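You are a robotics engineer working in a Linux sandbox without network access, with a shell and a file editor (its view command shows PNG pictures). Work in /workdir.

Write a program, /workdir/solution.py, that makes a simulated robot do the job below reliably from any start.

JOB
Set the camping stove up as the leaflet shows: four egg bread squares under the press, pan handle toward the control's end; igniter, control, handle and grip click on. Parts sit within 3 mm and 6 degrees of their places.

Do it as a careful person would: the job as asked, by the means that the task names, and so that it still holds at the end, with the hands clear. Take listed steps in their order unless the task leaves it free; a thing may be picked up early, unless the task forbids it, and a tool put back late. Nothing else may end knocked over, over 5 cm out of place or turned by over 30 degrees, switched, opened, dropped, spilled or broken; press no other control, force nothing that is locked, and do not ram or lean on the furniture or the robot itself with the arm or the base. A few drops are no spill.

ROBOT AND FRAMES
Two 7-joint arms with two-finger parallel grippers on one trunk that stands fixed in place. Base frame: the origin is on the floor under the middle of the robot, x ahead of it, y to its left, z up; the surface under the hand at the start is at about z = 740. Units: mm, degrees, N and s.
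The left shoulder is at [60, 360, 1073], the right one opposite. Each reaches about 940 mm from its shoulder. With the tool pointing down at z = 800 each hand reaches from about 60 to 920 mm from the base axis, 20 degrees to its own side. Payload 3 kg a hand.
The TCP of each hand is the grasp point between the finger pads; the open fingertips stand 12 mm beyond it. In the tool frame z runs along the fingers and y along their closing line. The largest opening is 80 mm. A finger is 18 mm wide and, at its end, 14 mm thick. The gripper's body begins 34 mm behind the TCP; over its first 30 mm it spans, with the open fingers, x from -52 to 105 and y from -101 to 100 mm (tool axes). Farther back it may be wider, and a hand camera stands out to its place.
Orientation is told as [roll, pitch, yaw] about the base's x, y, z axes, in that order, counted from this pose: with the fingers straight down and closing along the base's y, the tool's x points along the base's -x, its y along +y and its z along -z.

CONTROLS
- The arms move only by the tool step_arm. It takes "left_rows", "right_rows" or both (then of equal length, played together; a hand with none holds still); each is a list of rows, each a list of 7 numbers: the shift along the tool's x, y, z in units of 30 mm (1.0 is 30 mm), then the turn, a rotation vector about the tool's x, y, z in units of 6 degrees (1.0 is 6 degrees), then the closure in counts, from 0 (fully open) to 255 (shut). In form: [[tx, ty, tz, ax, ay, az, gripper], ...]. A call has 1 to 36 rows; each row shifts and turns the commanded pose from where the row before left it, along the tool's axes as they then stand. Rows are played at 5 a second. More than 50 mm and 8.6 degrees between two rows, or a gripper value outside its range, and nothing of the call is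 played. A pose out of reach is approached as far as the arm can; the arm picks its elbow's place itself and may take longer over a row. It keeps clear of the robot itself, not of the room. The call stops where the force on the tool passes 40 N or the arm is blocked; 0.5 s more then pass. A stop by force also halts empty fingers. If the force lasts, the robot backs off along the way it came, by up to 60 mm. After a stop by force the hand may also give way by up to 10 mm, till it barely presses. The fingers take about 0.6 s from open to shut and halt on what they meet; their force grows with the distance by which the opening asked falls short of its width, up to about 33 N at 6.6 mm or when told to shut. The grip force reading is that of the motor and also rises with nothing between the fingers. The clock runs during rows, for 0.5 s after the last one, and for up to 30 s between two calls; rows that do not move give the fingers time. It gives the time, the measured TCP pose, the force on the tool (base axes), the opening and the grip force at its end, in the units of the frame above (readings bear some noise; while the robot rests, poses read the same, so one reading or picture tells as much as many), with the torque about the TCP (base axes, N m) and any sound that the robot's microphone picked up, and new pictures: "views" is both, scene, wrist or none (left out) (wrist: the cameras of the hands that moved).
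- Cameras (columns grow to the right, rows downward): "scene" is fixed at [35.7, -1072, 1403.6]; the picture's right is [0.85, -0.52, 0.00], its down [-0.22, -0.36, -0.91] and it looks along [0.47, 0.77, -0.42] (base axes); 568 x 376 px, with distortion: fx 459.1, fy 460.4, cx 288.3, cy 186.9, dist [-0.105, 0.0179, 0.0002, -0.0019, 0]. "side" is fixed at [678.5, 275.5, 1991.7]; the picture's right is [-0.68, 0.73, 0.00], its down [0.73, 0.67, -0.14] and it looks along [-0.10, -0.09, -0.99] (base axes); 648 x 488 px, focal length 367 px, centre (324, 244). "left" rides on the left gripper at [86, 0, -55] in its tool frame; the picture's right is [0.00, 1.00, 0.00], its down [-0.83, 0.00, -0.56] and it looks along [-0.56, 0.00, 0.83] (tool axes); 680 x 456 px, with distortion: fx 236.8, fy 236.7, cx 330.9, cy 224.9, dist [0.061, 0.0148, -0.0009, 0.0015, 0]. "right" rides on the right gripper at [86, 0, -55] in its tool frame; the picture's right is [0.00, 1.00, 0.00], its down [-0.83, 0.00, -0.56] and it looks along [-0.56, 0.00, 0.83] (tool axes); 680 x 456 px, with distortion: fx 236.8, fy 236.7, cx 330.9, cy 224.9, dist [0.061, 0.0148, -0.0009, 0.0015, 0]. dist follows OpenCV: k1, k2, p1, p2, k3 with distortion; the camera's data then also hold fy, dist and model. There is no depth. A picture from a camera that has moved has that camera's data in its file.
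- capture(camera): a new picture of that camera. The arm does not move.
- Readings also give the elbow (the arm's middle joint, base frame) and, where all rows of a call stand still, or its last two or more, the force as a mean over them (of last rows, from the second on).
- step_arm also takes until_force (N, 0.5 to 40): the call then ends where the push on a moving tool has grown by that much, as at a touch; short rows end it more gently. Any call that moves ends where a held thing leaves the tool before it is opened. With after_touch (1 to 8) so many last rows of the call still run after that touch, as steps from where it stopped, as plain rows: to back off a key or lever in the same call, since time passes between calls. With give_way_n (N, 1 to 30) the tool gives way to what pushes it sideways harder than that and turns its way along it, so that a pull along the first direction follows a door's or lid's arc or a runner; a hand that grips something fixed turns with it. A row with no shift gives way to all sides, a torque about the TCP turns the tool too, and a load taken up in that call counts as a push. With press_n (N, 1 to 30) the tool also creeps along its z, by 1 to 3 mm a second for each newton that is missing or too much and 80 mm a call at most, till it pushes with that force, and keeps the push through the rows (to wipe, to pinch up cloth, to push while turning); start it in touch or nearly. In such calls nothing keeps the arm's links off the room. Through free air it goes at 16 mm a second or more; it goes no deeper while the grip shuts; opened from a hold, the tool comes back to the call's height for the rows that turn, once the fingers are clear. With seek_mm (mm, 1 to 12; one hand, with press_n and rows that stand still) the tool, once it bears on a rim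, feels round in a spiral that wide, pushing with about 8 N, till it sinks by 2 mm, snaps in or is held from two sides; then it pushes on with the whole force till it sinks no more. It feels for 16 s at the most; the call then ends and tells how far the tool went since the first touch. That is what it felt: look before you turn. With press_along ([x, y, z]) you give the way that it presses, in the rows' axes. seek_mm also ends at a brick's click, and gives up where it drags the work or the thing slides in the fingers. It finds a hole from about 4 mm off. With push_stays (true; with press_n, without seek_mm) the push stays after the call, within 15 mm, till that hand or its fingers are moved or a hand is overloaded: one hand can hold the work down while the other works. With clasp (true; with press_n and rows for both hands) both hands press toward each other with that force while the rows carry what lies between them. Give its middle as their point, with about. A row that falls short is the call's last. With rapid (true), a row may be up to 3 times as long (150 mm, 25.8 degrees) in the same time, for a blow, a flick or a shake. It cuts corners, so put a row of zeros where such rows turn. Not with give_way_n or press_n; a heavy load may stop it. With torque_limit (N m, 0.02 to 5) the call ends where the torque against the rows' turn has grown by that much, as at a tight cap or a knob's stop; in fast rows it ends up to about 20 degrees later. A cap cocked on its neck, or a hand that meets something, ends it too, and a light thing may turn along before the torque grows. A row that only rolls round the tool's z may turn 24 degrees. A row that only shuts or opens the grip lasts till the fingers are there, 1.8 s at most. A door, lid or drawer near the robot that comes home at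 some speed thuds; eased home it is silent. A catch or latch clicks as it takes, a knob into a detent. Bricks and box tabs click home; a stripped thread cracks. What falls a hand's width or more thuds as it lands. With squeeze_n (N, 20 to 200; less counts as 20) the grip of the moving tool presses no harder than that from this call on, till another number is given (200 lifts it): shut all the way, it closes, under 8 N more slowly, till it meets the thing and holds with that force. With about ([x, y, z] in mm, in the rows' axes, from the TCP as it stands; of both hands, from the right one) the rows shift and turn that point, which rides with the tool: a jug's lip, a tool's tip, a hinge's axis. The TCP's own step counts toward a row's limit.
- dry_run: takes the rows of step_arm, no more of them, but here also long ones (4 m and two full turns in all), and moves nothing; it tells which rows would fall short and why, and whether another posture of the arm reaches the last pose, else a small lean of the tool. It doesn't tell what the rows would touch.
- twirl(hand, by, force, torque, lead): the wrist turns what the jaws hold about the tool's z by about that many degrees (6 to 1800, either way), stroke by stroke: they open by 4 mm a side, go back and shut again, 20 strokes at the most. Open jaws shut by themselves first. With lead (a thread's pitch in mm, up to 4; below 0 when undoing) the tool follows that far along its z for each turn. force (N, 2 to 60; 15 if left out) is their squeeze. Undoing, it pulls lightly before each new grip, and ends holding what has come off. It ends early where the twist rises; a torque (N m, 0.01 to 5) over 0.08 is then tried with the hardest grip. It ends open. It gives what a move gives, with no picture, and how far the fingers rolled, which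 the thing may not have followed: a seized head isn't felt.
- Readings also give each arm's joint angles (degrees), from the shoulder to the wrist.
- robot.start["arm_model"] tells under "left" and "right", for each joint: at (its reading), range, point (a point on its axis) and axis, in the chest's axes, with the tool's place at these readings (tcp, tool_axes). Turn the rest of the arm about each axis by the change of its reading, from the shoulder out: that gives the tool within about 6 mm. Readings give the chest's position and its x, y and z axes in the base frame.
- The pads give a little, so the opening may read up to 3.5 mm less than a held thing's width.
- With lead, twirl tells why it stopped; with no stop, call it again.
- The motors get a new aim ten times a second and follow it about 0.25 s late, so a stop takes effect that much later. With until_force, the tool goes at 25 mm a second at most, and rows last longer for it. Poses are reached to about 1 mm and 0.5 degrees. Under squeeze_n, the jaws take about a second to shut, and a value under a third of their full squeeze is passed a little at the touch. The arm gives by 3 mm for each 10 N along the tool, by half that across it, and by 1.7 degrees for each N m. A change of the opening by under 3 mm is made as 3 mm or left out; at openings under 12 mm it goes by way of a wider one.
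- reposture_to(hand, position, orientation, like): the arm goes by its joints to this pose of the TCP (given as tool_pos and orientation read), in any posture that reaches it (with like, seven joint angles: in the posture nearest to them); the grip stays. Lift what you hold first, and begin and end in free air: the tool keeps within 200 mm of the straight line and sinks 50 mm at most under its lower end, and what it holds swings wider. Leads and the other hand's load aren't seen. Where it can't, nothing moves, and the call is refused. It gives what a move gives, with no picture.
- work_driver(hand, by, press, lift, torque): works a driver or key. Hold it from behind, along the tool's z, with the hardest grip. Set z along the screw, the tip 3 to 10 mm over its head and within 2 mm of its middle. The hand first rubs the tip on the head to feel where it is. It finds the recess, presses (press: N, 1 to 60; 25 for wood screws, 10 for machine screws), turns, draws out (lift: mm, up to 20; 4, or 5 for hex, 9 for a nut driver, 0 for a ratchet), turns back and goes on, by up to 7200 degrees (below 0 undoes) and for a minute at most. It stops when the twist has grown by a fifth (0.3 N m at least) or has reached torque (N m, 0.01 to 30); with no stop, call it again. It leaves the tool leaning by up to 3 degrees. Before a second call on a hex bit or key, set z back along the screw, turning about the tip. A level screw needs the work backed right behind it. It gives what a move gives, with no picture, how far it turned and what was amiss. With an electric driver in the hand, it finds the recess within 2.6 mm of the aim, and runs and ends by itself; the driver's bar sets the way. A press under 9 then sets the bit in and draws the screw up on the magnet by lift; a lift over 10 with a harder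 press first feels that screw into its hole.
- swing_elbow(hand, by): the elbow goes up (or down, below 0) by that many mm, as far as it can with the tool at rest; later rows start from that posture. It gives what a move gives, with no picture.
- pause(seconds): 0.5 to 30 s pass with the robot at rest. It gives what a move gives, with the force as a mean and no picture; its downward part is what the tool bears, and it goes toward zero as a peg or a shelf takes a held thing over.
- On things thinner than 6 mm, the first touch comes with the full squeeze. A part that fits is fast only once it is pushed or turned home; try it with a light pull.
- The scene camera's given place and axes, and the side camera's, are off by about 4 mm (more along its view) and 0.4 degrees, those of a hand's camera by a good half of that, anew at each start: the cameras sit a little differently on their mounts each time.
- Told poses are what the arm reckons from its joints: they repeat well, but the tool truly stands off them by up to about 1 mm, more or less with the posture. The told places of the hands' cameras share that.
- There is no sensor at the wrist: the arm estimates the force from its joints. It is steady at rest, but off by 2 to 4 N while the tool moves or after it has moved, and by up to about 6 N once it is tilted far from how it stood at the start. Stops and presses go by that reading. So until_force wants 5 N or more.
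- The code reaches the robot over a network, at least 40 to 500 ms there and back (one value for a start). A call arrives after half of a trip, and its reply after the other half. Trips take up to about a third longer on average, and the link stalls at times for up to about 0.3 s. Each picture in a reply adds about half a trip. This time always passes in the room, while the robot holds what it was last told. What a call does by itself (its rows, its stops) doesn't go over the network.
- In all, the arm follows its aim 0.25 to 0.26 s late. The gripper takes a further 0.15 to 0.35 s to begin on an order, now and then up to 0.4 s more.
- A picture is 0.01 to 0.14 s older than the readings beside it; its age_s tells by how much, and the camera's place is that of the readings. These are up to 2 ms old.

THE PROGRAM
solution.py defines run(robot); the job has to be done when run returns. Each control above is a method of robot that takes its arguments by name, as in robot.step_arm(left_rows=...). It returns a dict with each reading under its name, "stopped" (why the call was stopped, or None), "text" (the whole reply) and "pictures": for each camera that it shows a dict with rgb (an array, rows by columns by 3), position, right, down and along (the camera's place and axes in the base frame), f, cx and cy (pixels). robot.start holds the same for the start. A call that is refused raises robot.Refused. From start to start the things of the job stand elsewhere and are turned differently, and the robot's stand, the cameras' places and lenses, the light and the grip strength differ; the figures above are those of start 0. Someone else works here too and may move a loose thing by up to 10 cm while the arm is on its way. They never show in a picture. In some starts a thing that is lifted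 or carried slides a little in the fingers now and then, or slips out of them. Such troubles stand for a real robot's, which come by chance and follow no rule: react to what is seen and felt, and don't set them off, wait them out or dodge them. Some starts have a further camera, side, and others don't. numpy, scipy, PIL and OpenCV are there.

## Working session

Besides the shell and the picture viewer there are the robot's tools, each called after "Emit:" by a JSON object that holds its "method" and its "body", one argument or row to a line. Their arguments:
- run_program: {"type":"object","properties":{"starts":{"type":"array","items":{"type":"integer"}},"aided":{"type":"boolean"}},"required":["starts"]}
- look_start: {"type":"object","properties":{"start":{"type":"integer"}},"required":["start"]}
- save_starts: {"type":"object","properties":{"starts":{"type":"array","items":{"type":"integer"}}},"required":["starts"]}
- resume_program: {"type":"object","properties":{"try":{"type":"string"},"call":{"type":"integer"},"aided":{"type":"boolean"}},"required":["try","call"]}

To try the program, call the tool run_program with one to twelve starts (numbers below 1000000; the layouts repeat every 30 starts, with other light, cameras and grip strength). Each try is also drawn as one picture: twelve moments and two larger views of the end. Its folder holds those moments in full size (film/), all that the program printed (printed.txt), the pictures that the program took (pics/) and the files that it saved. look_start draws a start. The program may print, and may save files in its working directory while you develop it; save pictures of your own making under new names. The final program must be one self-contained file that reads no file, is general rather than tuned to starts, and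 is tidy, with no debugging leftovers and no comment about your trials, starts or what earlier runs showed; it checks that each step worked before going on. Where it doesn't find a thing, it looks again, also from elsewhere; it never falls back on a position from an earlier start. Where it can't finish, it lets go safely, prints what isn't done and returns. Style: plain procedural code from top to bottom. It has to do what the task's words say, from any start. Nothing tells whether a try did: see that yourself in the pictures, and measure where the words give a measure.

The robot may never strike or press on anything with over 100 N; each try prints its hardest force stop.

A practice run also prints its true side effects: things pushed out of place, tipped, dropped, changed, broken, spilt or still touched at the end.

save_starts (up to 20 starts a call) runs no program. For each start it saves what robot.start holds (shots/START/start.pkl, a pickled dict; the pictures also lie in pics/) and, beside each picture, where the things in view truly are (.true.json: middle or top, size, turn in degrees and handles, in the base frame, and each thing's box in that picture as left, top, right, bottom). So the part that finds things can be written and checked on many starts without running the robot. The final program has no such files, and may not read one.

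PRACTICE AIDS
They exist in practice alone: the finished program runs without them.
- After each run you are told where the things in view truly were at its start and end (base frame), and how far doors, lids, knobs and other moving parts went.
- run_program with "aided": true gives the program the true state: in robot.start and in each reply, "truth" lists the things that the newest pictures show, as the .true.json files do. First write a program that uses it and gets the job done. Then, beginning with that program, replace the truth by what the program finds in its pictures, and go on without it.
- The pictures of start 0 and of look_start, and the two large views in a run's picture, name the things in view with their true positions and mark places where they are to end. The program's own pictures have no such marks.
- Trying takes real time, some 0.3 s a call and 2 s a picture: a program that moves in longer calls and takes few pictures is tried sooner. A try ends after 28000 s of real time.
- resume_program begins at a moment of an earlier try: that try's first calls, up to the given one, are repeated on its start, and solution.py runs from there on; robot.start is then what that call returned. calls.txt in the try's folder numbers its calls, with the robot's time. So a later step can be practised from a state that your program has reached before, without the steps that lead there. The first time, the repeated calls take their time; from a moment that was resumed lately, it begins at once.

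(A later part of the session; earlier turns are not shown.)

```bash
cd /workdir && cat src/a_shapes.py src/b_look.py
```

```text
"""Sets up the camping stove as its leaflet shows.

The hand cameras find the parts by colour and measure them by their edges. Each grip
and each path is checked against a height map of the table before the arm moves, and
each part is measured again once it is in its place. Units: mm, degrees, N.
"""
import contextlib
import itertools

import cv2
import numpy as np
from numpy.linalg import inv as inverse
from scipy.spatial import KDTree
from scipy.spatial.transform import Rotation

SIDE = {'left': 1, 'right': -1}
DOWN = np.diag([-1.0, 1.0, -1.0])
UP = np.array([0.0, 0.0, 1.0])
LENS = np.array([86.0, 0.0, -55.0])
TABLE = 740.0

# All that the program has learnt about the robot and the room.
W = {}


# ---------------------------------------------------------------- poses

def vec(*values):
    return np.array(values, float)


def unit(v):
    return v / (np.linalg.norm(v, axis=-1, keepdims=True) + 1e-9)


def turn(rotvec):
    return Rotation.from_rotvec(np.radians(np.asarray(rotvec, float))).as_matrix()


def spin(angle):
    return turn([0, 0, angle])


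def wrap(angle, period=360.0):
    return (angle + period / 2) % period - period / 2


def pose(p=(0, 0, 0), R=np.eye(3)):
    T = np.eye(4)
    T[:3, :3], T[:3, 3] = R, p
    return T


def flat(x, y, z, yaw=0.0):
    return pose((x, y, z), spin(yaw))


def moved(T, shift):
    return pose(T[:3, 3] + shift, T[:3, :3])


def carry(T, points):
    return points @ T[:3, :3].T + T[:3, 3]


def heading(v):
    return np.degrees(np.arctan2(v[1], v[0]))


def tilt(T):
    return np.degrees(np.arccos(np.clip(T[2, 2], -1, 1)))


def apart(A, B):
    return np.linalg.norm(A[:2, 3] - B[:2, 3])


def attitude(yaw=0.0, pitch=0.0, roll=0.0):
    """Tool axes. The camera looks toward yaw, and a positive pitch lifts it."""
    return spin(yaw) @ turn([roll, pitch, 0]) @ DOWN


# ---------------------------------------------------------------- shapes of the parts

def block(a, b, r, z0, z1, x=0.0, y=0.0, yaw=0.0, wall=np.inf, flare=0.0, bead=0.0, tone=None, edges='t'):
    """A prism with half sizes a and b and corner radius r, narrower by flare at its foot.

    edges names the outlines that show well: top, bottom, inner top, inner underside and sides.
    bead is the radius to which the top edges are rounded; they then show only against what lies behind.
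    """
    return dict(a=a, b=b, r=r, z0=z0, z1=z1, at=flat(x, y, 0, yaw), wall=wall, flare=flare, bead=bead,
                tone=tone, edges=edges)


def disc(r, z0, z1, **more):
    return block(r, r, r, z0, z1, **more)


def radial(r0, r1, width, z0, z1, yaw, **more):
    x, y, _ = spin(yaw) @ vec((r0 + r1) / 2, 0, 0)
    return block((r1 - r0) / 2, width / 2, 0.5, z0, z1, x, y, yaw, **more)


DIAGONALS = (45, 135, 225, 315)
SHAPES = {
    'stove': [block(117.9, 87.6, 1, 54, 57.5, tone='grey'), block(120, 90, 5, 0, 54, edges=''),
              disc(49.1, 57.5, 62, x=-30), disc(7.9, 62, 74.3, x=-30, tone='brass', edges='ts'),
              disc(3.3, 58, 69.5, x=88, y=-55, edges='ts'), disc(3, 62, 74, x=-30, y=-40, edges=''),
              block(5, 8, 1, 20, 34, x=60, y=97, edges='')],
    'pan': [block(79.3, 79.3, 16, 0, 27, wall=2.3, flare=4, bead=0.9, edges='ti'),
            block(75, 75, 10, 0, 3.6, tone='dark', edges=''),
            block(16.5, 11, 0.5, 19.5, 23, x=96.5, tone='grey'), disc(3.3, 23, 33, x=100, edges='')],
    'bowl': [disc(80, 0, 15, wall=3, flare=2.4), disc(77, 0, 2.8, wall=24.6, tone='grey', edges='i')],
    'press': [block(66, 66, 10, 0, 5.3, tone='grey'), disc(11.3, 5.3, 21, edges='ts'), disc(3.3, 21, 34, edges='')],
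    'stand': [disc(73.6, 0, 5.4, wall=6.8, tone='dark', edges='tbiu')]
    + [radial(35, 73, 4.7, 36, 47, a, tone='dark', edges='tb') for a in DIAGONALS]
    + [radial(65, 73, 4.7, 6, 36, a, edges='') for a in DIAGONALS],
    'bread': [block(24.1, 24.1, 6, 0, 17.4, tone='yellow')],
    'grip': [disc(17, 20.5, 24, tone='red'), disc(15.1, 24, 26, flare=-1.9), disc(11.7, 0, 20.5, edges='bs')],
    'ring': [disc(28, 0, 11.2, wall=10.7, tone='brass', edges='tis')],
    'base': [disc(27, 0, 18.2, wall=18.7, tone='grey', edges='ts'), disc(16.4, 18.2, 23.2, wall=8.2, edges='ti')],
    'cover': [disc(27.9, 5.3, 14, bead=1.6, tone='dark', edges='tbs'), disc(16, 0, 5.3, edges='')],
    'control': [disc(17, 0, 17.8, tone='dark', edges='tbs'), disc(15, 17.8, 20, flare=-2)],
    'handle': [disc(12, 0, 15.2, tone='grey'), block(51.5, 11, 3, 1, 13.8, x=63.5, tone='brown')],
    'igniter': [disc(7, 0, 22, wall=3.8, tone='grey', edges='tbus'), disc(5.05, 22, 24.1, flare=-1.95),
                disc(0.95, 24.1, 30, edges='s')],
}

# After how many degrees a part looks the same again; 0 for a round one.
PERIOD = dict(stove=360, pan=360, bowl=0, press=90, stand=90, bread=90, grip=0, ring=0, cover=0,
              base=0, control=0, handle=360, igniter=0)

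# How the parts rest that can lie on their side.
LYING = dict(igniter=pose((-12, 0, 7), turn([0, 90, 0])), grip=pose((-16, 0, 11.4), turn([0, 76, 0])),
             control=pose((-10, 0, 17), turn([0, 90, 0])))

# For the parts that a fall can turn over: circles (radius, height) at which an edge speaks for that (1)
# or against it (-1), and the least evidence that counts.
TELLTALES = dict(control=([(3.2, 0, 1)], 0.25), base=([], 0.05), ring=([(17.3, 2, 1), (17.3, -1, -1)], -0.03),
                 cover=([(16, 0, 1)], -0.02), handle=([(3.6, 0, 1)], 0.16), grip=([(3.4, 0, 1)], 0.2))


def kind(name):
    return name.split()[0]


def beyond(s, q):
    """How far points in a prism's own axes lie outside its top outline."""
    dx, dy = np.abs(q[..., 0]) - s['a'] + s['r'], np.abs(q[..., 1]) - s['b'] + s['r']
    return np.hypot(np.maximum(dx, 0), np.maximum(dy, 0)) + np.minimum(np.maximum(dx, dy), 0) - s['r']


def inside(name, points, skin=0.0):
    """Which points in the part's frame lie within skin of its material."""
    hit = np.zeros(points.shape[:-1], bool)
    for s in SHAPES[kind(name)]:
        q = carry(inverse(s['at']), points)
        d = beyond(s, q) + s['flare'] * (s['z1'] - q[..., 2]) / (s['z1'] - s['z0'])
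        top = s['z1'] - s['bead'] + skin
        hit |= (d < skin) & (d > -s['wall'] - skin) & (q[..., 2] > s['z0'] - skin) & (q[..., 2] < top)
    return hit


def loop(s, z, inset, step):
    """Points and tangents round a prism, inset from its top outline."""
    r = max(s['r'] - inset, 0.1)
    a, b = s['a'] - s['r'], s['b'] - s['r']
    points, tangents = [], []
    for k, (u, v) in enumerate([(a, b), (b, a)] * 2):
        length = 2 * v + np.pi * r / 2
        n = max(round(length / step), 1)
        t = (np.arange(n) + 0.5) * length / n
        angle = np.maximum(t - 2 * v, 0) / r
        R = s['at'][:3, :3] @ spin(90 * k)
        points.append(np.c_[u + r * np.cos(angle), np.minimum(t - v, v) + r * np.sin(angle), 0 * t + z] @ R.T)
        tangents.append(np.c_[-np.sin(angle), np.cos(angle), 0 * t] @ R.T)
    return np.vstack(points) + s['at'][:3, 3], np.vstack(tangents)


def radius(name):
    return max(np.linalg.norm(s['at'][:2, 3]) + np.hypot(s['a'] - s['r'], s['b'] - s['r']) + s['r']
               for s in SHAPES[kind(name)])


def height(name):
    return max(s['z1'] for s in SHAPES[kind(name)])


def upturned(name):
    """How a part rests upside down."""
    return pose(height(name) * UP, turn([180, 0, 0]))


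def lies(T):
    return 45 < tilt(T) < 135


def outline(name, eye):
    """Points and tangents on the part's edges, in its frame, as seen from eye."""
    step = 1.5 + radius(name) / 22
    lines = []
    for s in SHAPES[kind(name)]:
        underside = '' if eye[2] > -0.5 * np.linalg.norm(eye) else 'bu' if np.isfinite(s['wall']) else 'b'
        for edge, z, inset, bead in (('t', s['z1'], 0, s['bead']), ('b', s['z0'], s['flare'], 0),
                                     ('i', s['z1'], s['wall'], -s['bead']), ('u', s['z0'], s['wall'], 0)):
            if edge in s['edges'] + underside:
                points, tangents = loop(s, z - abs(bead), inset + bead, step)
                across = unit(np.cross(tangents, eye - points))
                sharp = np.sign(bead) * across[:, 2] > -0.2
                lines.append(((points + bead * across)[sharp], tangents[sharp]))
        towards = eye - s['at'][:3, 3]
        if 's' in s['edges'] and np.hypot(*towards[:2]) > 1.5 * s['r']:
            z = np.arange(s['z0'] + 1.5, s['z1'] - 1, min(step, 2.5))
            for side in (-1, 1):
                angle = heading(towards) + side * np.degrees(np.arccos(s['r'] / np.hypot(*towards[:2])))
                slant = UP + spin(angle) @ vec(s['flare'] / (s['z1'] - s['z0']), 0, 0)
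                top = s['at'][:3, 3] + spin(angle) @ vec(s['r'], 0, s['z1'])
                lines.append((top + (z - s['z1'])[:, None] * slant, np.tile(slant, (len(z), 1))))
    return np.vstack([p for p, _ in lines]), np.vstack([t for _, t in lines])


def hull(name, step=4.0):
    """Points all over the part's outside, in its frame."""
    points = []
    for s in SHAPES[kind(name)]:
        for f in np.linspace(0, 1, int((s['z1'] - s['z0']) / step) + 2):
            points.append(loop(s, s['z1'] + f * (s['z0'] - s['z1']), f * s['flare'], step)[0])
    return np.vstack(points)


# ---------------------------------------------------------------- pictures

# Edges of a finger as the hand camera sees them: tool x, y outward from the pad's face, z.
FINGER_EDGES = np.array([
    [(8.97, 14.17, 9.17), (8.28, -0.23, 9.25)], [(9.06, 9.16, 8.58), (8.87, 9.4, -6.26)],
    [(8.8, 7.68, -6.75), (-8.41, 7.86, -6.34)], [(-8.41, 7.86, -6.34), (-8.75, 0.5, -5.66)],
    [(8.97, 14.17, 9.17), (8.77, 14.42, -6.59)], [(8.78, 16.07, -6.8), (10.45, 25.13, -22.98)],
    [(10.45, 25.13, -22.98), (10.18, 25.36, -29.11)], [(-8.41, 7.86, -6.34), (-10.35, 16.22, -20.71)],
    [(10.07, 11.74, -23.18), (10.61, 11.29, -31.45)], [(10.22, 16.51, -23.2), (10.07, 11.74, -23.18)]])
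FINGER_SHIFT = vec(0.3, 0.0, 0.0)

# The boxes that hold a finger: x, y outward from the pad's face, z.
FINGER_BOXES = [((-9, 9), (0, 14.4), (-7, 12)), ((-10.5, 10.5), (7, 20), (-15, -7)),
                ((-10.5, 10.5), (11, 26), (-34, -15))]


def project(view, points):
    """Pixels of points; those behind the lens or far to its side land outside the picture."""
    q = (points - view['at'][:3, 3]) @ view['at'][:3, :3]
    depth = np.maximum(q[..., 2], 1e-3)
    x, y = np.clip(q[..., 0] / depth, -3, 3), np.clip(q[..., 1] / depth, -3, 3)
    k1, k2, p1, p2 = view['dist'][:4]
    r2 = x * x + y * y
    k = 1 + r2 * (k1 + k2 * r2)
    return np.stack([view['f'] * (x * k + 2 * p1 * x * y + p2 * (r2 + 2 * x * x)) + view['cx'],
                     view['fy'] * (y * k + p1 * (r2 + 2 * y * y) + 2 * p2 * x * y) + view['cy']], -1)


def sample(image, pixels, smooth=cv2.INTER_LINEAR):
    shape = pixels.shape[:-1]
    grid = np.ascontiguousarray(pixels, np.float32).reshape(-1, shape[-1], 2)
    return cv2.remap(image, grid, None, smooth).reshape(shape + image.shape[2:])


def finger_corners(gap, side):
    return [np.array([(x, side * (gap / 2 + y), z) for x, y, z in itertools.product(*box)])
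            for box in FINGER_BOXES]


def make_view(picture, hand, at_tool, gap):
    """A hand camera's picture with its true place and a mask of what the fingers leave free."""
    view = {key: picture[key] for key in ('f', 'fy', 'cx', 'cy', 'dist')}
    view.update(at=at_tool @ W['lens'][hand], tool=at_tool, hand=hand, rgb=picture['rgb'], slopes={})
    view['soft'] = cv2.GaussianBlur(picture['rgb'].astype(np.float32), (0, 0), 0.6) + 25
    view['frame'] = np.zeros(picture['rgb'].shape[:2], np.float32)
    view['frame'][4:-20, 4:-4] = 1
    view['free'] = view['frame'].copy()
    for side in (-1, 1):
        for corners in finger_corners(gap, side):
            rim = cv2.convexHull(project(view, carry(at_tool, corners)).round().astype(np.int32))
            cv2.fillConvexPoly(view['free'], rim, 0)
    view['free'] = cv2.erode(view['free'], np.ones((7, 7)))
    return view


def slopes(view, blur):
    """The products of the colour gradients, from which an edge of any direction can be read."""
    if blur not in view['slopes']:
        soft = np.log(cv2.GaussianBlur(view['soft'], (0, 0), blur))
        gx, gy = (cv2.Sobel(soft, -1, *order) * (blur + 0.5) / 8 for order in ((1, 0), (0, 1)))
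        view['slopes'][blur] = np.dstack([(gx * gx).sum(2), (gx * gy).sum(2), (gy * gy).sum(2)])
    return view['slopes'][blur]


def hidden(points, eye, things):
    """Which points the things, given as (name, pose), hide from eye."""
    hit = np.zeros(len(points), bool)
    for name, T in things:
        starts, rays = carry(inverse(T), points), unit((eye - points) @ T[:3, :3])
        layers = np.unique([(s['z0'] + 0.4, s['z1'] - 0.4) for s in SHAPES[kind(name)]])
        lengths = np.c_[np.tile(np.geomspace(1.2, 110, 26), (len(points), 1)),
                        np.clip((layers - starts[:, 2:]) / (rays[:, 2:] + 1e-9), 1.2, 200)]
        local = starts[:, None] + lengths[..., None] * rays[:, None]
        near = (np.abs(local[..., :2]).max(-1) < radius(name)) & (local[..., 2] < height(name))
        solid = np.zeros(near.shape, bool)
        solid[near] = inside(name, local[near], -0.25)
        hit |= solid.any(1)
    return hit


def in_sight(view, points):
    pixels = project(view, points)[None]
    ahead_of_fingers = carry(inverse(view['tool']), points)[:, 0] > 11
    return np.where(ahead_of_fingers, sample(view['frame'], pixels)[0], sample(view['free'], pixels)[0]) > 0.9


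def visible_edges(name, T, view, others=()):
    eye = view['at'][:3, 3]
    points, tangents = outline(name, carry(inverse(T), eye))
    points, tangents = carry(T, points), tangents @ T[:3, :3].T
    shown = in_sight(view, points)
    shown[shown] = ~hidden(points[shown], eye, [(name, T), *others])
    return points[shown], tangents[shown]


# ---------------------------------------------------------------- fitting a shape to edges

def nudges(steps, pivot):
    """Rigid motions from rows of shifts and turns in the pivot's axes."""
    D = np.tile(np.eye(4), (len(steps), 1, 1))
    D[:, :3, :3], D[:, :3, 3] = turn(steps[:, 3:]), steps[:, :3]
    return pivot @ D @ inverse(pivot)


def trace(view, edges, D):
    """Pixels and unit normals of the edge points under each of the motions D."""
    points, tangents = edges
    R = D[:, :3, :3].transpose(0, 2, 1)
    placed = points @ R + D[:, None, :3, 3]
    pixels = project(view, placed)
    along = project(view, placed + 0.3 * tangents @ R) - pixels
    along /= np.linalg.norm(along, axis=-1, keepdims=True) + 1e-9
    return pixels, along[..., ::-1] * [-1, 1]


def edge_strength(view, edges, D, blur):
    """For each motion and point, from 0 to 1, how well the picture has an edge of that direction."""
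    pixels, n = trace(view, edges, D)
    xx, xy, yy = np.moveaxis(sample(slopes(view, blur), pixels), -1, 0)
    across = np.maximum(xx * n[..., 0] ** 2 + 2 * xy * n[..., 0] * n[..., 1] + yy * n[..., 1] ** 2, 0)
    across, along = np.sqrt(across), np.sqrt(np.maximum(xx + yy - across, 0))
    return np.maximum(across - 2 * along, 0) / (across + 0.06)


def nearest_edges(view, pixels, normals, reach):
    """How far along its normal the strongest edge near each pixel lies, and whether there is one."""
    steps = np.arange(-reach - 1, reach + 1.01, 0.5)
    profile = sample(view['soft'], pixels[:, None] + steps[:, None] * normals[:, None], cv2.INTER_CUBIC)
    slope = np.linalg.norm(profile[:, 2:] - profile[:, :-2], axis=2)
    best = 1 + np.argmax(slope[:, 1:-1], 1)
    a, b, c = (slope[np.arange(len(best)), best + k] for k in (-1, 0, 1))
    fraction = np.clip(0.5 * (a - c) / np.minimum(a - 2 * b + c, -1e-6), -1, 1)
    return steps[best + 1] + 0.5 * fraction, (b >= a) & (b >= c) & (b > 0.03 * profile.mean((1, 2)))


def search_edges(pairs, pivot, span, tries):
    """The motion within span that lays the edges best on the pictures, found from coarse to fine."""
    rng = np.random.default_rng(0)
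    pairs = [(view, (p[::len(p) // 50 + 1], t[::len(p) // 50 + 1])) for view, (p, t) in pairs]
    scales = [view['f'] / np.linalg.norm(p.mean(0) - view['at'][:3, 3]) for view, (p, _) in pairs]
    lever = np.radians(max(np.linalg.norm(p - pivot[:3, 3], axis=1).max() for _, (p, _) in pairs))
    extent = span * np.repeat([1, lever], 3)
    pitch = max((np.prod(np.maximum(2 * extent, 1)[span > 0]) / tries) ** (1 / np.count_nonzero(span)), 0.5)
    steps = rng.uniform(-1, 1, (tries, 6)) * span
    steps[0] = 0
    for _ in range(4):
        score = 0
        for (view, edges), scale in zip(pairs, scales):
            blur = float(np.clip(2 ** np.round(np.log2(0.5 * pitch * scale)), 1, 4))
            score = score + edge_strength(view, edges, nudges(steps, pivot), blur).sum(1)
        leaders = steps[np.argsort(-score)[:12]]
        spread = np.minimum(span / 2, 0.6 * pitch / np.repeat([1, lever], 3))
        steps = np.vstack([leaders, np.repeat(leaders, 20, 0) + rng.normal(size=(240, 6)) * spread])
        steps = np.clip(steps, -span, span)
        pitch *= 0.55
    return leaders[0]


def polish_edges(pairs, pivot, span, step):
    """Least squares from step on, to a fraction of a pixel. A step of span weighs as much as one pixel's miss."""
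    free = np.flatnonzero(span)
    step = step.copy()
    for reach in (2.5, 2, 1.5, 1.5, 1.5):
        D = nudges(np.vstack([step, step + 1e-3 * np.eye(6)[free]]), pivot)
        H, g = np.diag(1 / span[free] ** 2), -step[free] / span[free] ** 2
        for view, edges in pairs:
            pixels, normals = trace(view, edges, D)
            miss, found = nearest_edges(view, pixels[0], normals[0], reach)
            J = ((pixels[1:] - pixels[0]) * normals[0]).sum(-1) / 1e-3
            weight = found / (1 + (miss / (0.4 * reach)) ** 2)
            H, g = H + (J * weight) @ J.T, g + (J * weight) @ miss
        step[free] += np.linalg.solve(H, g)
    return step


def fit(name, T, views, span, pivot=None, others=(), tries=500):
    """The pose near T that fits the views best, and the share of its edges that they confirm.

    span limits the shifts and turns along the axes of pivot, by default the room's at the part.
    """
    pivot = pose(T[:3, 3]) if pivot is None else pivot
    span = np.array(span, float)
    D = np.eye(4)[None]
    for coarse in (True, False):
        edges = [visible_edges(name, D[0] @ T, view, others) for view in views]
        pairs = [(view, (carry(inverse(D[0]), points), tangents @ D[0, :3, :3]))
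                 for view, (points, tangents) in zip(views, edges) if len(points) >= 12]
        if not pairs:
            return T, 0.0
        step = search_edges(pairs, pivot, span, tries) if coarse else polish_edges(pairs, pivot, span / 4, step)
        D = nudges(step[None], pivot)
    return D[0] @ T, float(np.concatenate([edge_strength(view, edges, D, 1.0)[0] for view, edges in pairs]).mean())


def calibrate(hand, picture, at_tool, gap):
    """Finds how the hand camera really sits on its mount, from where it sees the fingers."""
    W['lens'][hand] = inverse(at_tool) @ pose(picture['position'],
                                              np.c_[picture['right'], picture['down'], picture['along']])
    view = make_view(picture, hand, at_tool, gap)
    ends = np.vstack([(FINGER_EDGES + FINGER_SHIFT + [0, gap / 2, 0]) * [1, side, 1] for side in (-1, 1)])
    along = ends[:, 1] - ends[:, 0]
    points = ends[:, :1] + np.linspace(0.15, 0.85, 8)[:, None] * along[:, None]
    tangents = np.repeat(along / np.linalg.norm(along, axis=1, keepdims=True), 8, 0)
    pairs = [(view, (carry(at_tool, points.reshape(-1, 3)), tangents @ at_tool[:3, :3].T))]
    step = search_edges(pairs, view['at'], vec(6, 6, 12, 0, 0, 0), 8000)
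    step = polish_edges(pairs, view['at'], vec(6, 6, 12, 0.4, 0.4, 0.4), step)
    W['lens'][hand] = W['lens'][hand] @ inverse(nudges(step[None], np.eye(4))[0])
```

```bash
cd /workdir && cat src/c_find.py src/d_arm.py
```

```text
# ---------------------------------------------------------------- finding the parts on the table

CELL = 2.5
MAP_X, MAP_Y = np.arange(150, 1150, CELL), np.arange(-800, 800, CELL)
MAP = np.stack(np.broadcast_arrays(MAP_X[:, None], MAP_Y, 0.0), -1).astype(np.float32)
LEAFLET_LEAN = 0.65


def cell_of(points):
    i = np.clip((points[..., 0] - MAP_X[0]) / CELL + 0.5, 0, len(MAP_X) - 1).astype(int)
    j = np.clip((points[..., 1] - MAP_Y[0]) / CELL + 0.5, 0, len(MAP_Y) - 1).astype(int)
    return i, j


def brush(size):
    n = 2 * round(size / CELL) + 1
    return cv2.getStructuringElement(cv2.MORPH_ELLIPSE, (n, n))


def ramp(value, start, end):
    return np.clip((value - start) / (end - start), 0, 1)


def add_tones(view):
    """Grades each pixel from 0 to 1 for each tone, with the bare table's colour as the reference."""
    log = np.log(cv2.GaussianBlur(view['rgb'].astype(np.float32), (0, 0), 1.0) + 6)
    colour = np.dstack([log[..., 0] - log[..., 1], log[..., 1] - log[..., 2], log.mean(2)])
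    table = (MAP[::6, ::6] + TABLE * UP).reshape(-1, 3)
    table = table[in_sight(view, table) & (np.linalg.norm(table - view['at'][:3, 3], axis=1) < 520)]
    seen = sample(colour, project(view, table)[None])[0]
    warm = seen[(seen[:, 0] > 0.13) & (seen[:, 0] < 0.5)]
    red, yellow, light = np.moveaxis(colour - np.median(warm if len(warm) > 20 else seen, 0), -1, 0)
    not_green = ramp(red, -0.5, -0.38)
    view['tones'] = dict(
        grey=ramp(red, -0.1, -0.18) * ramp(yellow, 0.05, -0.08) * ramp(light, -0.6, -0.1) * not_green,
        dark=ramp(red, -0.03, -0.14) * ramp(yellow, 0.2, 0) * ramp(light, 0.25, -0.25) * not_green,
        yellow=ramp(red, -0.04, -0.11) * ramp(yellow, 0.05, 0.2) * not_green,
        brass=ramp(yellow, 0.3, 0.5) * ramp(red, -0.14, -0.07) * ramp(red, 0.35, 0.2),
        red=ramp(red, 0.35, 0.6),
        brown=ramp(red - 0.3 * yellow, 0.05, 0.12) * ramp(red, 0.5, 0.3),
        wood=ramp(abs(red - 0.3 * yellow), 0.12, 0.08) * ramp(abs(yellow), 0.42, 0.32) * ramp(red, -0.17, -0.12))
    view['planes'] = {}


def plane(view, z):
    """The pixel of each map cell at height z, and how much this view counts there."""
    z = round(z / 4) * 4
    if z not in view['planes']:
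        points = MAP[::2, ::2] + z * UP
        pixels = cv2.resize(project(view, points).astype(np.float32), MAP.shape[1::-1])
        reach = np.linalg.norm(MAP + z * UP - view['at'][:3, 3], axis=-1)
        view['planes'][z] = pixels, (sample(view['free'], pixels) * (300 / reach) ** 6).astype(np.float32)
    return view['planes'][z]


def tone_map(views, tone, z):
    total, weights = 0, 0.002
    for view in views:
        pixels, weight = plane(view, z)
        total, weights = total + sample(view['tones'][tone], pixels) * weight, weights + weight
    return total / weights


def relief(name, T):
    """The part's top surface as a height map over the table."""
    top = np.zeros(MAP.shape[:2], np.float32)
    for s in SHAPES[kind(name)]:
        if tilt(T) > 10:
            rim = carry(T, np.vstack([loop(s, z, 0, 3)[0] for z in (s['z0'], s['z1'])]))
            patch = cv2.fillConvexPoly(0 * top, cv2.convexHull(np.int32(np.transpose(cell_of(rim)[::-1]))), 1)
            top = np.maximum(top, patch * rim[:, 2].max())
            continue
        (i0, i1), (j0, j1) = cell_of(T[:3, 3] + radius(name) * vec(-1.1, 1.1)[:, None])
        d = beyond(s, carry(inverse(T @ s['at']), MAP[i0:i1, j0:j1] + T[2, 3] * UP))
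        top[i0:i1, j0:j1] = np.maximum(top[i0:i1, j0:j1], ((d < 0.5) & (d > -s['wall'] - 0.5)) * (T[2, 3] + s['z1']))
    return top


def tone_kernels(name, yaw):
    """For each tone and height of the part, a kernel: that tone on the part, and not round it."""
    n = int((radius(name) + 12) / CELL)
    grid = np.stack(np.broadcast_arrays(np.arange(-n, n + 1)[:, None], np.arange(-n, n + 1), 0), -1) * CELL
    shape = [block(12, 7, 1, 0, 8, tone='grey')] if name == 'igniter' else SHAPES[name]
    areas, near = {}, np.full(grid.shape[:2], np.inf)
    for s in shape:
        d = beyond(s, carry(inverse(flat(0, 0, 0, yaw) @ s['at']), grid))
        d = np.maximum(d, -s['wall'] - d)
        near = np.minimum(near, d)
        if s['tone']:
            areas[s['tone'], s['z1']] = areas.get((s['tone'], s['z1']), False) | (d < 0)
    around = (near > 4) & (near < 12)
    share = {key: area.sum() ** 0.25 for key, area in areas.items()}
    return {key: (area / area.sum() - around / around.sum()) * share[key] / sum(share.values())
            for key, area in areas.items()}


def candidates(name, views, allowed, floor, number):
    """The places where the part's tones fit best, as (score, pose)."""
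    period = 180 if name == 'igniter' else PERIOD[name]
    yaws = np.arange(0, max(period, 1), 6 if radius(name) > 60 else 15)
    maps, best, best_yaw = {}, np.zeros(allowed.shape, np.float32), np.zeros(allowed.shape)
    for yaw in yaws:
        score = 0
        for (tone, z), kernel in tone_kernels(name, yaw).items():
            if (tone, z) not in maps:
                maps[tone, z] = tone_map(views, tone, floor + z)
            score = score + cv2.filter2D(maps[tone, z], -1, kernel.astype(np.float32))
        best_yaw[score > best] = yaw
        best = np.maximum(best, score)
    best *= allowed
    found = []
    for _ in range(number):
        i, j = np.unravel_index(np.argmax(best), best.shape)
        if best[i, j] < 0.1:
            break
        found.append((best[i, j], flat(MAP_X[i], MAP_Y[j], floor, best_yaw[i, j])))
        cv2.circle(best, (int(j), int(i)), round(max(0.4 * radius(name), 14) / CELL), 0, -1)
    return found


def best_views(views, T, number=4):
    place = T[None, :3, 3] + 10 * UP
    worth = [(0.3 + in_sight(view, place)[0]) * (sample(view['frame'], project(view, place)[None])[0, 0] + 0.1)
             / np.linalg.norm(place - view['at'][:3, 3]) for view in views]
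    return [views[k] for k in np.argsort(worth)[::-1][:number]]


def locate(name, views, allowed, others, number=1, floor=TABLE, sure=True):
    """Up to number poses of a part in the views, the most convincing first; with sure, only plain ones."""
    results = []
    for score, T in candidates(name, views, allowed, floor, number + 3):
        guesses = [T @ flat(0, 0, 0, yaw) for yaw in ((0, 180) if name == 'stove' else (0,))]
        if name in LYING and name in W['fallen']:
            guesses += [T @ flat(0, 0, 0, yaw) @ LYING[name] for yaw in range(0, 360, 180 if name == 'igniter' else 40)]
        if name in TELLTALES and name in W['fallen']:
            guesses.append(T @ upturned(name))
        fits = []
        for guess in guesses:
            turns = 20 if lies(guess) else 9 if PERIOD[name] else 0
            fits.append(fit(name, guess, best_views(views, T), (6, 6, 0, 0, 0, turns), others=others, tries=250))
        T, support = max(fits, key=lambda f: f[1])
        results.append((score * support, support, T))
    results.sort(key=lambda r: -r[0])
    chosen = []
    for merit, support, T in results:
        plain = merit > 0.2 or support > 0.42 or not sure
        if plain and merit > 0.06 and support > 0.22 and all(apart(T, other) > radius(name) for other in chosen):
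            chosen.append(T)
    return chosen[:number]


def silhouettes(view, things):
    mask = np.zeros(view['free'].shape, np.float32)
    for name, T in things:
        pixels = project(view, carry(T, hull(name, 8)))
        if np.abs(pixels).max() < 3000:
            cv2.fillConvexPoly(mask, cv2.convexHull(pixels.round().astype(np.int32)), 1)
    return cv2.dilate(mask, np.ones((7, 7)))


def bare_table(views):
    """Where any view shows the table's wood."""
    bare = np.zeros(MAP.shape[:2], np.uint8)
    for view in views:
        pixels, weight = plane(view, TABLE)
        wood = np.uint8((sample(view['tones']['wood'], pixels) > 0.5) & (weight > 0.004))
        bare |= cv2.morphologyEx(wood, cv2.MORPH_OPEN, brush(3))
    return bare


def map_walls(views):
    """The heights of the walls and of the leaflets, which lean back from the edge of the bare table."""
    bare = cv2.morphologyEx(bare_table(views), cv2.MORPH_OPEN, brush(10))
    _, labels, stats, _ = cv2.connectedComponentsWithStats(bare)
    bare = (labels > 0) & (stats[labels, cv2.CC_STAT_AREA] * CELL ** 2 > 6000)
    rear, left = MAP_X[bare.sum(1) > 12].max(), MAP_Y[bare.sum(0) > 40].max()
    far = np.where(bare, MAP_X[:, None], 0).max(0)
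    screened = (far < rear - 120) & (MAP_Y < left - 250)
    foot = np.median(far[screened & (np.abs(MAP_Y) < 200)]) if screened[np.abs(MAP_Y) < 200].any() else rear
    screened = np.uint8((far < foot + 30) & (MAP_Y < left - 250))[None]
    screened = cv2.morphologyEx(screened, cv2.MORPH_OPEN, np.ones((1, 50), np.uint8))[0]
    room = TABLE + np.clip((MAP[..., 0] - foot) / LEAFLET_LEAN, 0, 285) * screened
    room[(MAP[..., 0] > rear) | (MAP[..., 1] > left)] = 3000
    return room.astype(np.float32)


def map_clutter(views, walls, things):
    """The heights of things that are no part of the job: whatever no view shows to be empty."""
    shown = np.zeros(MAP.shape[:2])
    for view in views:
        pixels, weight = plane(view, TABLE)
        shown += (weight > 0.01) * (1 - sample(silhouettes(view, things), pixels))
    taken = np.uint8((shown > 0.9) & (bare_table(views) == 0) & (walls <= TABLE) & (MAP[..., 0] > 330))
    for name, T in things:
        taken &= cv2.dilate(relief(name, T), brush(6)) == 0
    taken = cv2.morphologyEx(taken, cv2.MORPH_OPEN, brush(5)) > 0
    points, top = MAP[taken], np.full(taken.sum(), TABLE + 90.0)
    for z in TABLE + np.arange(85, 0, -5):
        for view in views if len(points) else ():
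            pixels = project(view, points + z * UP)[:, None]
            wood = cv2.erode(view['tones']['wood'], np.ones((3, 3))) * view['free']
            top[sample(wood, pixels)[:, 0] > 0.5] = z
    labels = cv2.connectedComponents(np.uint8(taken))[1][taken]
    for label in np.unique(labels):
        top[labels == label] = np.minimum(top[labels == label], np.percentile(top[labels == label], 30) + 20)
    clutter = np.full(MAP.shape[:2], TABLE, np.float32)
    clutter[taken] = top
    return clutter


def open_table(walls, things):
    """The cells where the middle of a further part can lie."""
    top = walls
    for name, T in things:
        top = np.maximum(top, cv2.morphologyEx(relief(name, T), cv2.MORPH_CLOSE, brush(20)))
    return cv2.dilate(top, brush(6)) <= TABLE


# ---------------------------------------------------------------- reach and clearance

UPPER_ARM, FOREARM, ELBOW_KINK, WRIST_OFFSET, TOOL_LENGTH = 326.6, 392.8, np.radians(12.1), 88.0, 206.9
LEVELS = vec(0, 2.5, 5, 7.5, 12.5, 20, 32.5, 50, 65, 80)

# Balls that hold the hand (tool x, y, z, radius), and the radii of those along the arm.
HAND_BALLS = np.array([(0, y, -64, 40) for y in (-72, -36, 0, 36, 72)]
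                      + [(-34, 0, -62, 26), (92, 0, -60, 26), (55, 0, -82, 24), (0, -18, -10, 26), (0, 18, -10, 26)]
                      + [(0, 0, -135, 50), (0, 0, -175, 50), (60, 0, -140, 32)], float)
ARM_RADII = vec(50, 65, 65, 65, 65, 65, 80)


def dot(a, b):
    return (a * b).sum(-1, keepdims=True)


def spread(T, points):
    """The points under each of the poses T."""
    return points @ T[:, :3, :3].transpose(0, 2, 1) + T[:, None, :3, 3]


def posture(hand, T):
    """For tool poses, elbow up: the margin to the arm's limits, the last joint's angle and balls along the arm."""
    shoulder, z = W['shoulder'][hand], T[:, :3, 2]
    hub = T[:, :3, 3] - TOOL_LENGTH * z
    axis = unit(unit((hub - shoulder) * [1, 1, 0]) - 0.6 * UP)
    for _ in range(10):
        outward = unit(axis - dot(axis, z) * z)
        wrist = hub - WRIST_OFFSET * outward
        span = np.linalg.norm(wrist - shoulder, axis=1, keepdims=True)
        level = unit((wrist - shoulder) * [1, 1, 0])
        bend = np.arccos(np.clip((FOREARM ** 2 + span ** 2 - UPPER_ARM ** 2) / (2 * FOREARM * span), -1, 1))
        slope = np.arcsin((wrist - shoulder)[:, 2:] / span) - bend
        axis = unit(axis + np.cos(slope - ELBOW_KINK) * level + np.sin(slope - ELBOW_KINK) * UP)
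    forearm = FOREARM * (np.cos(slope) * level + np.sin(slope) * UP)
    hinge = unit(np.cross(axis, z))
    twist, flex = (np.degrees(np.arccos(np.clip(c, -1, 1))) for c in (dot(hinge, np.cross(UP, level)), dot(axis, z)))
    roll = SIDE[hand] * np.degrees(np.arctan2(-dot(outward, T[:, :3, 1]), -dot(outward, T[:, :3, 0])))
    roll = wrap(roll + 45) - 45
    margin = np.hstack([UPPER_ARM + FOREARM - 2 - span, span - 230, 110 - twist, flex - 16, 160 - flex,
                        158 - abs(roll + 45)]).min(1)
    links = [hub - 20 * z, wrist - 60 * hinge, wrist + 60 * hinge] + [wrist - f * forearm for f in (0.2, 0.45, 0.7, 1)]
    return margin, roll[:, 0], np.stack(links, 1)


def arm_balls(hand, T):
    centres = np.concatenate([spread(T, HAND_BALLS[:, :3]), posture(hand, T)[2]], 1)
    return centres, np.r_[HAND_BALLS[:, 3], ARM_RADII]


def arms_apart(hand, T, other):
    """How far the arm at each of the poses T stays from the other arm, whose tool is at other."""
    (mine, radii), (others, _) = arm_balls(hand, T), arm_balls(partner(hand), other[None])
    return (np.linalg.norm(mine[:, :, None] - others[0], axis=-1) - radii[:, None] - radii).min((1, 2))


def box_skin(box, step):
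    axes = [np.linspace(lo, hi, int(np.ceil((hi - lo) / step)) + 1) for lo, hi in box]
    points = np.array(list(itertools.product(*axes)))
    return points[((points == points.min(0)) | (points == points.max(0))).any(1) & (points[:, 2] > points[:, 2].min())]


def body_points():
    shell = box_skin(((-20, 20), (-102, 102), (-106, -34)), 10)
    shell[:, 0] *= 1 + 0.6 * ramp(shell[:, 2], -34, -75)
    shell = shell[(shell[:, 2] > -62) | (np.abs(shell[:, 1]) > 95) | (shell[:, 2] < -95)]
    wrist = [loop(disc(45, 0, 0), z, 0, 18)[0] for z in (-110, -135, -160, -185)]
    return np.vstack([shell, *wrist, box_skin(((-52, -28), (-13, 13), (-84, -43)), 10),
                      box_skin(((75, 109), (-12, 12), (-80, -48)), 10),
                      box_skin(((28, 75), (-8, 8), (-90, -72)), 18), box_skin(((45, 90), (-25, 25), (-170, -118)), 26)])


def finger_points(narrow, wide):
    """Points on the space that the fingers sweep between two openings."""
    one = np.vstack([box_skin((x, (narrow / 2 + y[0], wide / 2 + y[1]), z), 6 if z[1] > 0 else 11)
                     for x, y, z in FINGER_BOXES])
    return np.vstack([one, one * [1, -1, 1]])


BODY = body_points()


def obstacles(things, skip=()):
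    """The height map of the room and the things, widened by each of LEVELS."""
    top = W['room']
    for name, T in things.items():
        if name not in skip:
            top = np.maximum(top, relief(name, T))
    maps = [top]
    for k in range(1, len(LEVELS)):
        maps.append(cv2.dilate(top, brush(LEVELS[k])) if LEVELS[k] < 25
                    else cv2.dilate(maps[-1], brush(LEVELS[k] - LEVELS[k - 1])))
    return np.dstack(maps)


def clearance(heights, points, depth=7, upward=1):
    """How far points stay from the obstacles; upward scales what a gap above a surface counts."""
    above = upward * (points[..., 2:].astype(np.float32) - heights[(*cell_of(points), slice(depth))])
    return np.maximum(above, np.float32([-1e9, *LEVELS[:depth - 1]])).min(-1)


def rooms(hand, T, heights, fingers, strain=0):
    """For each tool pose: the margins of the joints, the arm's links, the hand's body and the fingers."""
    result = np.full((len(T), 4), -1.0)
    result[:, 0], _, links = posture(hand, T)
    result[:, 1] = (clearance(heights, links, len(LEVELS)) - ARM_RADII).min(1)
    for part in np.array_split(np.flatnonzero((result[:, :2] >= -strain).all(1)), len(T) // 200 + 1):
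        result[part, 2] = clearance(heights, spread(T[part], BODY)).min(1)
        result[part, 3] = clearance(heights, spread(T[part], fingers), 6, 3).min(1)
    return result


# ---------------------------------------------------------------- moving

def partner(hand):
    return 'left' if hand == 'right' else 'right'


def tool(hand):
    angles = W['last'][hand + '_orientation']
    return pose(W['last'][hand + '_tool_pos'], Rotation.from_euler('xyz', angles, degrees=True).as_matrix() @ DOWN)


def opening(hand):
    return W['last'][hand + '_finger_gap']


def state_of(hand, T):
    """A tool pose as position, lean and yaw, with the yaw wound the way that the last joint allows."""
    axis = np.cross(-UP, T[:3, 2])
    lean = unit(axis) * np.degrees(np.arctan2(np.linalg.norm(axis), -T[2, 2]))
    yaw = heading((turn(-lean) @ T[:3, :3] @ DOWN)[:, 0])
    near = SIDE[hand] * posture(hand, T[None])[1][0] + heading(T[:3, 3] - W['shoulder'][hand])
    return np.r_[T[:3, 3], lean[:2], near + wrap(yaw - near)]


def poses_of(states):
    T = np.tile(np.eye(4), (len(states), 1, 1))
    T[:, :3, :3] = turn(np.c_[states[:, 3:5], 0 * states[:, 5]]) @ turn(states[:, 5:] * UP) @ DOWN
    T[:, :3, 3] = states[:, :3]
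    return T


def between(states, pace):
    """Evenly spaced states through the given ones, one for each row."""
    steps = [states[0][None]]
    for a, b in zip(states, states[1:]):
        n = int(np.ceil(max(np.linalg.norm((b - a)[:3]) / pace, np.linalg.norm((b - a)[3:]) / 7.5)))
        steps.append(np.linspace(a, b, n + 1)[1:])
    return np.vstack(steps)


def command(control, **arguments):
    try:
        W['last'] = W['last'] | dict(heard=None) | getattr(W['robot'], control)(**arguments)
    except W['robot'].Refused as refusal:
        raise RuntimeError(f'{control} was refused: {refusal}')


def send(hand, rows, **options):
    """Plays rows and returns why the arm stopped, if it did."""
    for k in range(0, len(rows), 36):
        batch = [[*map(float, row), W['closure'][hand]] for row in rows[k:k + 36]]
        command('step_arm', **{hand + '_rows': batch}, **options)
        W['clicked'] |= 'snap' in str(W['last'].get('heard'))
        if W['last']['stopped']:
            return W['last']['stopped']
    return None


def follow(hand, states, pace=28, **options):
    states = between([state_of(hand, tool(hand)), *states], pace)
    T = poses_of(states)
    steps = inverse(T[:-1]) @ T[1:]
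    if not len(steps):
        return None
    turns = Rotation.from_matrix(steps[:, :3, :3]).as_rotvec(degrees=True)
    stop = send(hand, np.vstack([np.c_[steps[:, :3, 3] / 30, turns / 6], np.zeros(6)]), **options)
    if stop and 'left the tool' in stop:
        # A soft or sliding part sets this stop off too, so the camera has the last word.
        if W['load']:
            rest(hand, 4)
            check_load(look(W['load']['hand']))
        reached = np.argmin(np.linalg.norm(states - state_of(hand, tool(hand)), axis=1))
        return follow(hand, states[min(reached + 1, len(states) - 1):], 1.1 * pace, **options)
    if stop and 'until_force' not in options:
        raise RuntimeError(f'the {hand} arm was stopped: {stop}')
    return stop


def move(hand, *stops, pace=28, **options):
    """Moves the tool in straight lines through the given poses."""
    return follow(hand, [state_of(hand, T) for T in stops], pace, **options)


def rest(hand, rows=1, **options):
    return send(hand, np.zeros((rows, 6)), **options)


def set_gap(hand, gap):
    W['closure'][hand] = int(round(255 * (1 - min(gap, 80) / 80)))
    rest(hand)


def lift_elbow(hand):
    """Turning the tool swings the elbow aside, out of the space that was found free for it."""
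    links = posture(hand, tool(hand)[None])[2][0]
    if np.linalg.norm(W['last'][hand + '_elbow'] - links[-1]) > 35:
        command('swing_elbow', hand=hand, by=100)
    like = list(W['last'][hand + '_joint angles'])
    if abs(like[2]) > 14 and tool(hand)[2, 3] > 950:
        like[0], like[2] = float(-SIDE[hand] * heading(links[3] - W['shoulder'][hand])), 0.0
        with contextlib.suppress(RuntimeError):
            command('reposture_to', hand=hand, position=list(W['last'][hand + '_tool_pos']),
                    orientation=list(W['last'][hand + '_orientation']), like=like)


def routes(hand, start, end):
    """Ways from one state to another, the plainest first: up, across and down."""
    middle = (start + end) / 2
    home = vec(560, 140 * SIDE[hand], 0, 0, 0, 0)
    low, high = sorted((start[2], end[2]))
    levels = min(high, max(low, 1010)) + vec(0, 30, 70, -30, -60, 120, -90, 180, -120, -150)
    for z in [*levels[levels >= low], low]:
        a, b = (np.r_[s[:2], z, s[3:]] for s in (start, end))
        yield [a, b]
        for pull in (0, 0.5, 1):
            spot = np.r_[middle[:2] + pull * (home - middle)[:2], z, 0, 0]
            yield [a, np.r_[spot, middle[5]], b]
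            yield [a, np.r_[spot, start[5]], np.r_[spot, end[5]], b]


def room_along(hand, states, heights, load):
    """The least room along a way. What is tight at one of its ends is put up with near that end."""
    T = poses_of(states)
    room = np.c_[rooms(hand, T, heights, finger_points(opening(hand), opening(hand)), 30),
                 arms_apart(hand, T, tool(partner(hand))), clearance(heights, spread(T, load)).min(1)]
    near = np.linalg.norm(states[:, None, :2] - states[[0, -1], :2], axis=-1) < 60
    room[(near[..., None] & (room[:, None] >= room[[0, -1]] - [2, 0, 1, 1, 1, 1])).any(1)] = 99
    return room[:, 2:].min() if room[:, 0].min() > -2 and room[:, 1].min() >= 0 else 0


def travel(hand, target, load=np.zeros((1, 3))):
    """Takes the tool to target along a way that is free for the arm, the hand and the points load."""
    start, end = state_of(hand, tool(hand)), state_of(hand, target)
    heights = obstacles(W['things'])
    best, best_room = None, 0
    for way in routes(hand, start, end):
        room = room_along(hand, between([start, *way, end], 15), heights, load)
        if room > best_room:
            best, best_room = way, room
        if best_room >= 20:
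            break
    if best_room < 5:
        raise RuntimeError(f'there is no free way for the {hand} hand')
    states = between([start, *best, end], 27)[1:]
    for part in np.array_split(states, len(states) // 11 + 1):
        follow(hand, part)
        lift_elbow(hand)


def parking(hand):
    return pose((400, 370 * SIDE[hand], 1150), attitude())


def park(hand):
    if np.linalg.norm(tool(hand) - parking(hand)) > 20:
        travel(hand, parking(hand))


def get_ready(hand, gap):
    park(partner(hand))
    set_gap(hand, gap)


def look(hand):
    command('capture', camera=hand)
    return make_view(W['last']['pictures'][hand], hand, tool(hand), opening(hand))
```

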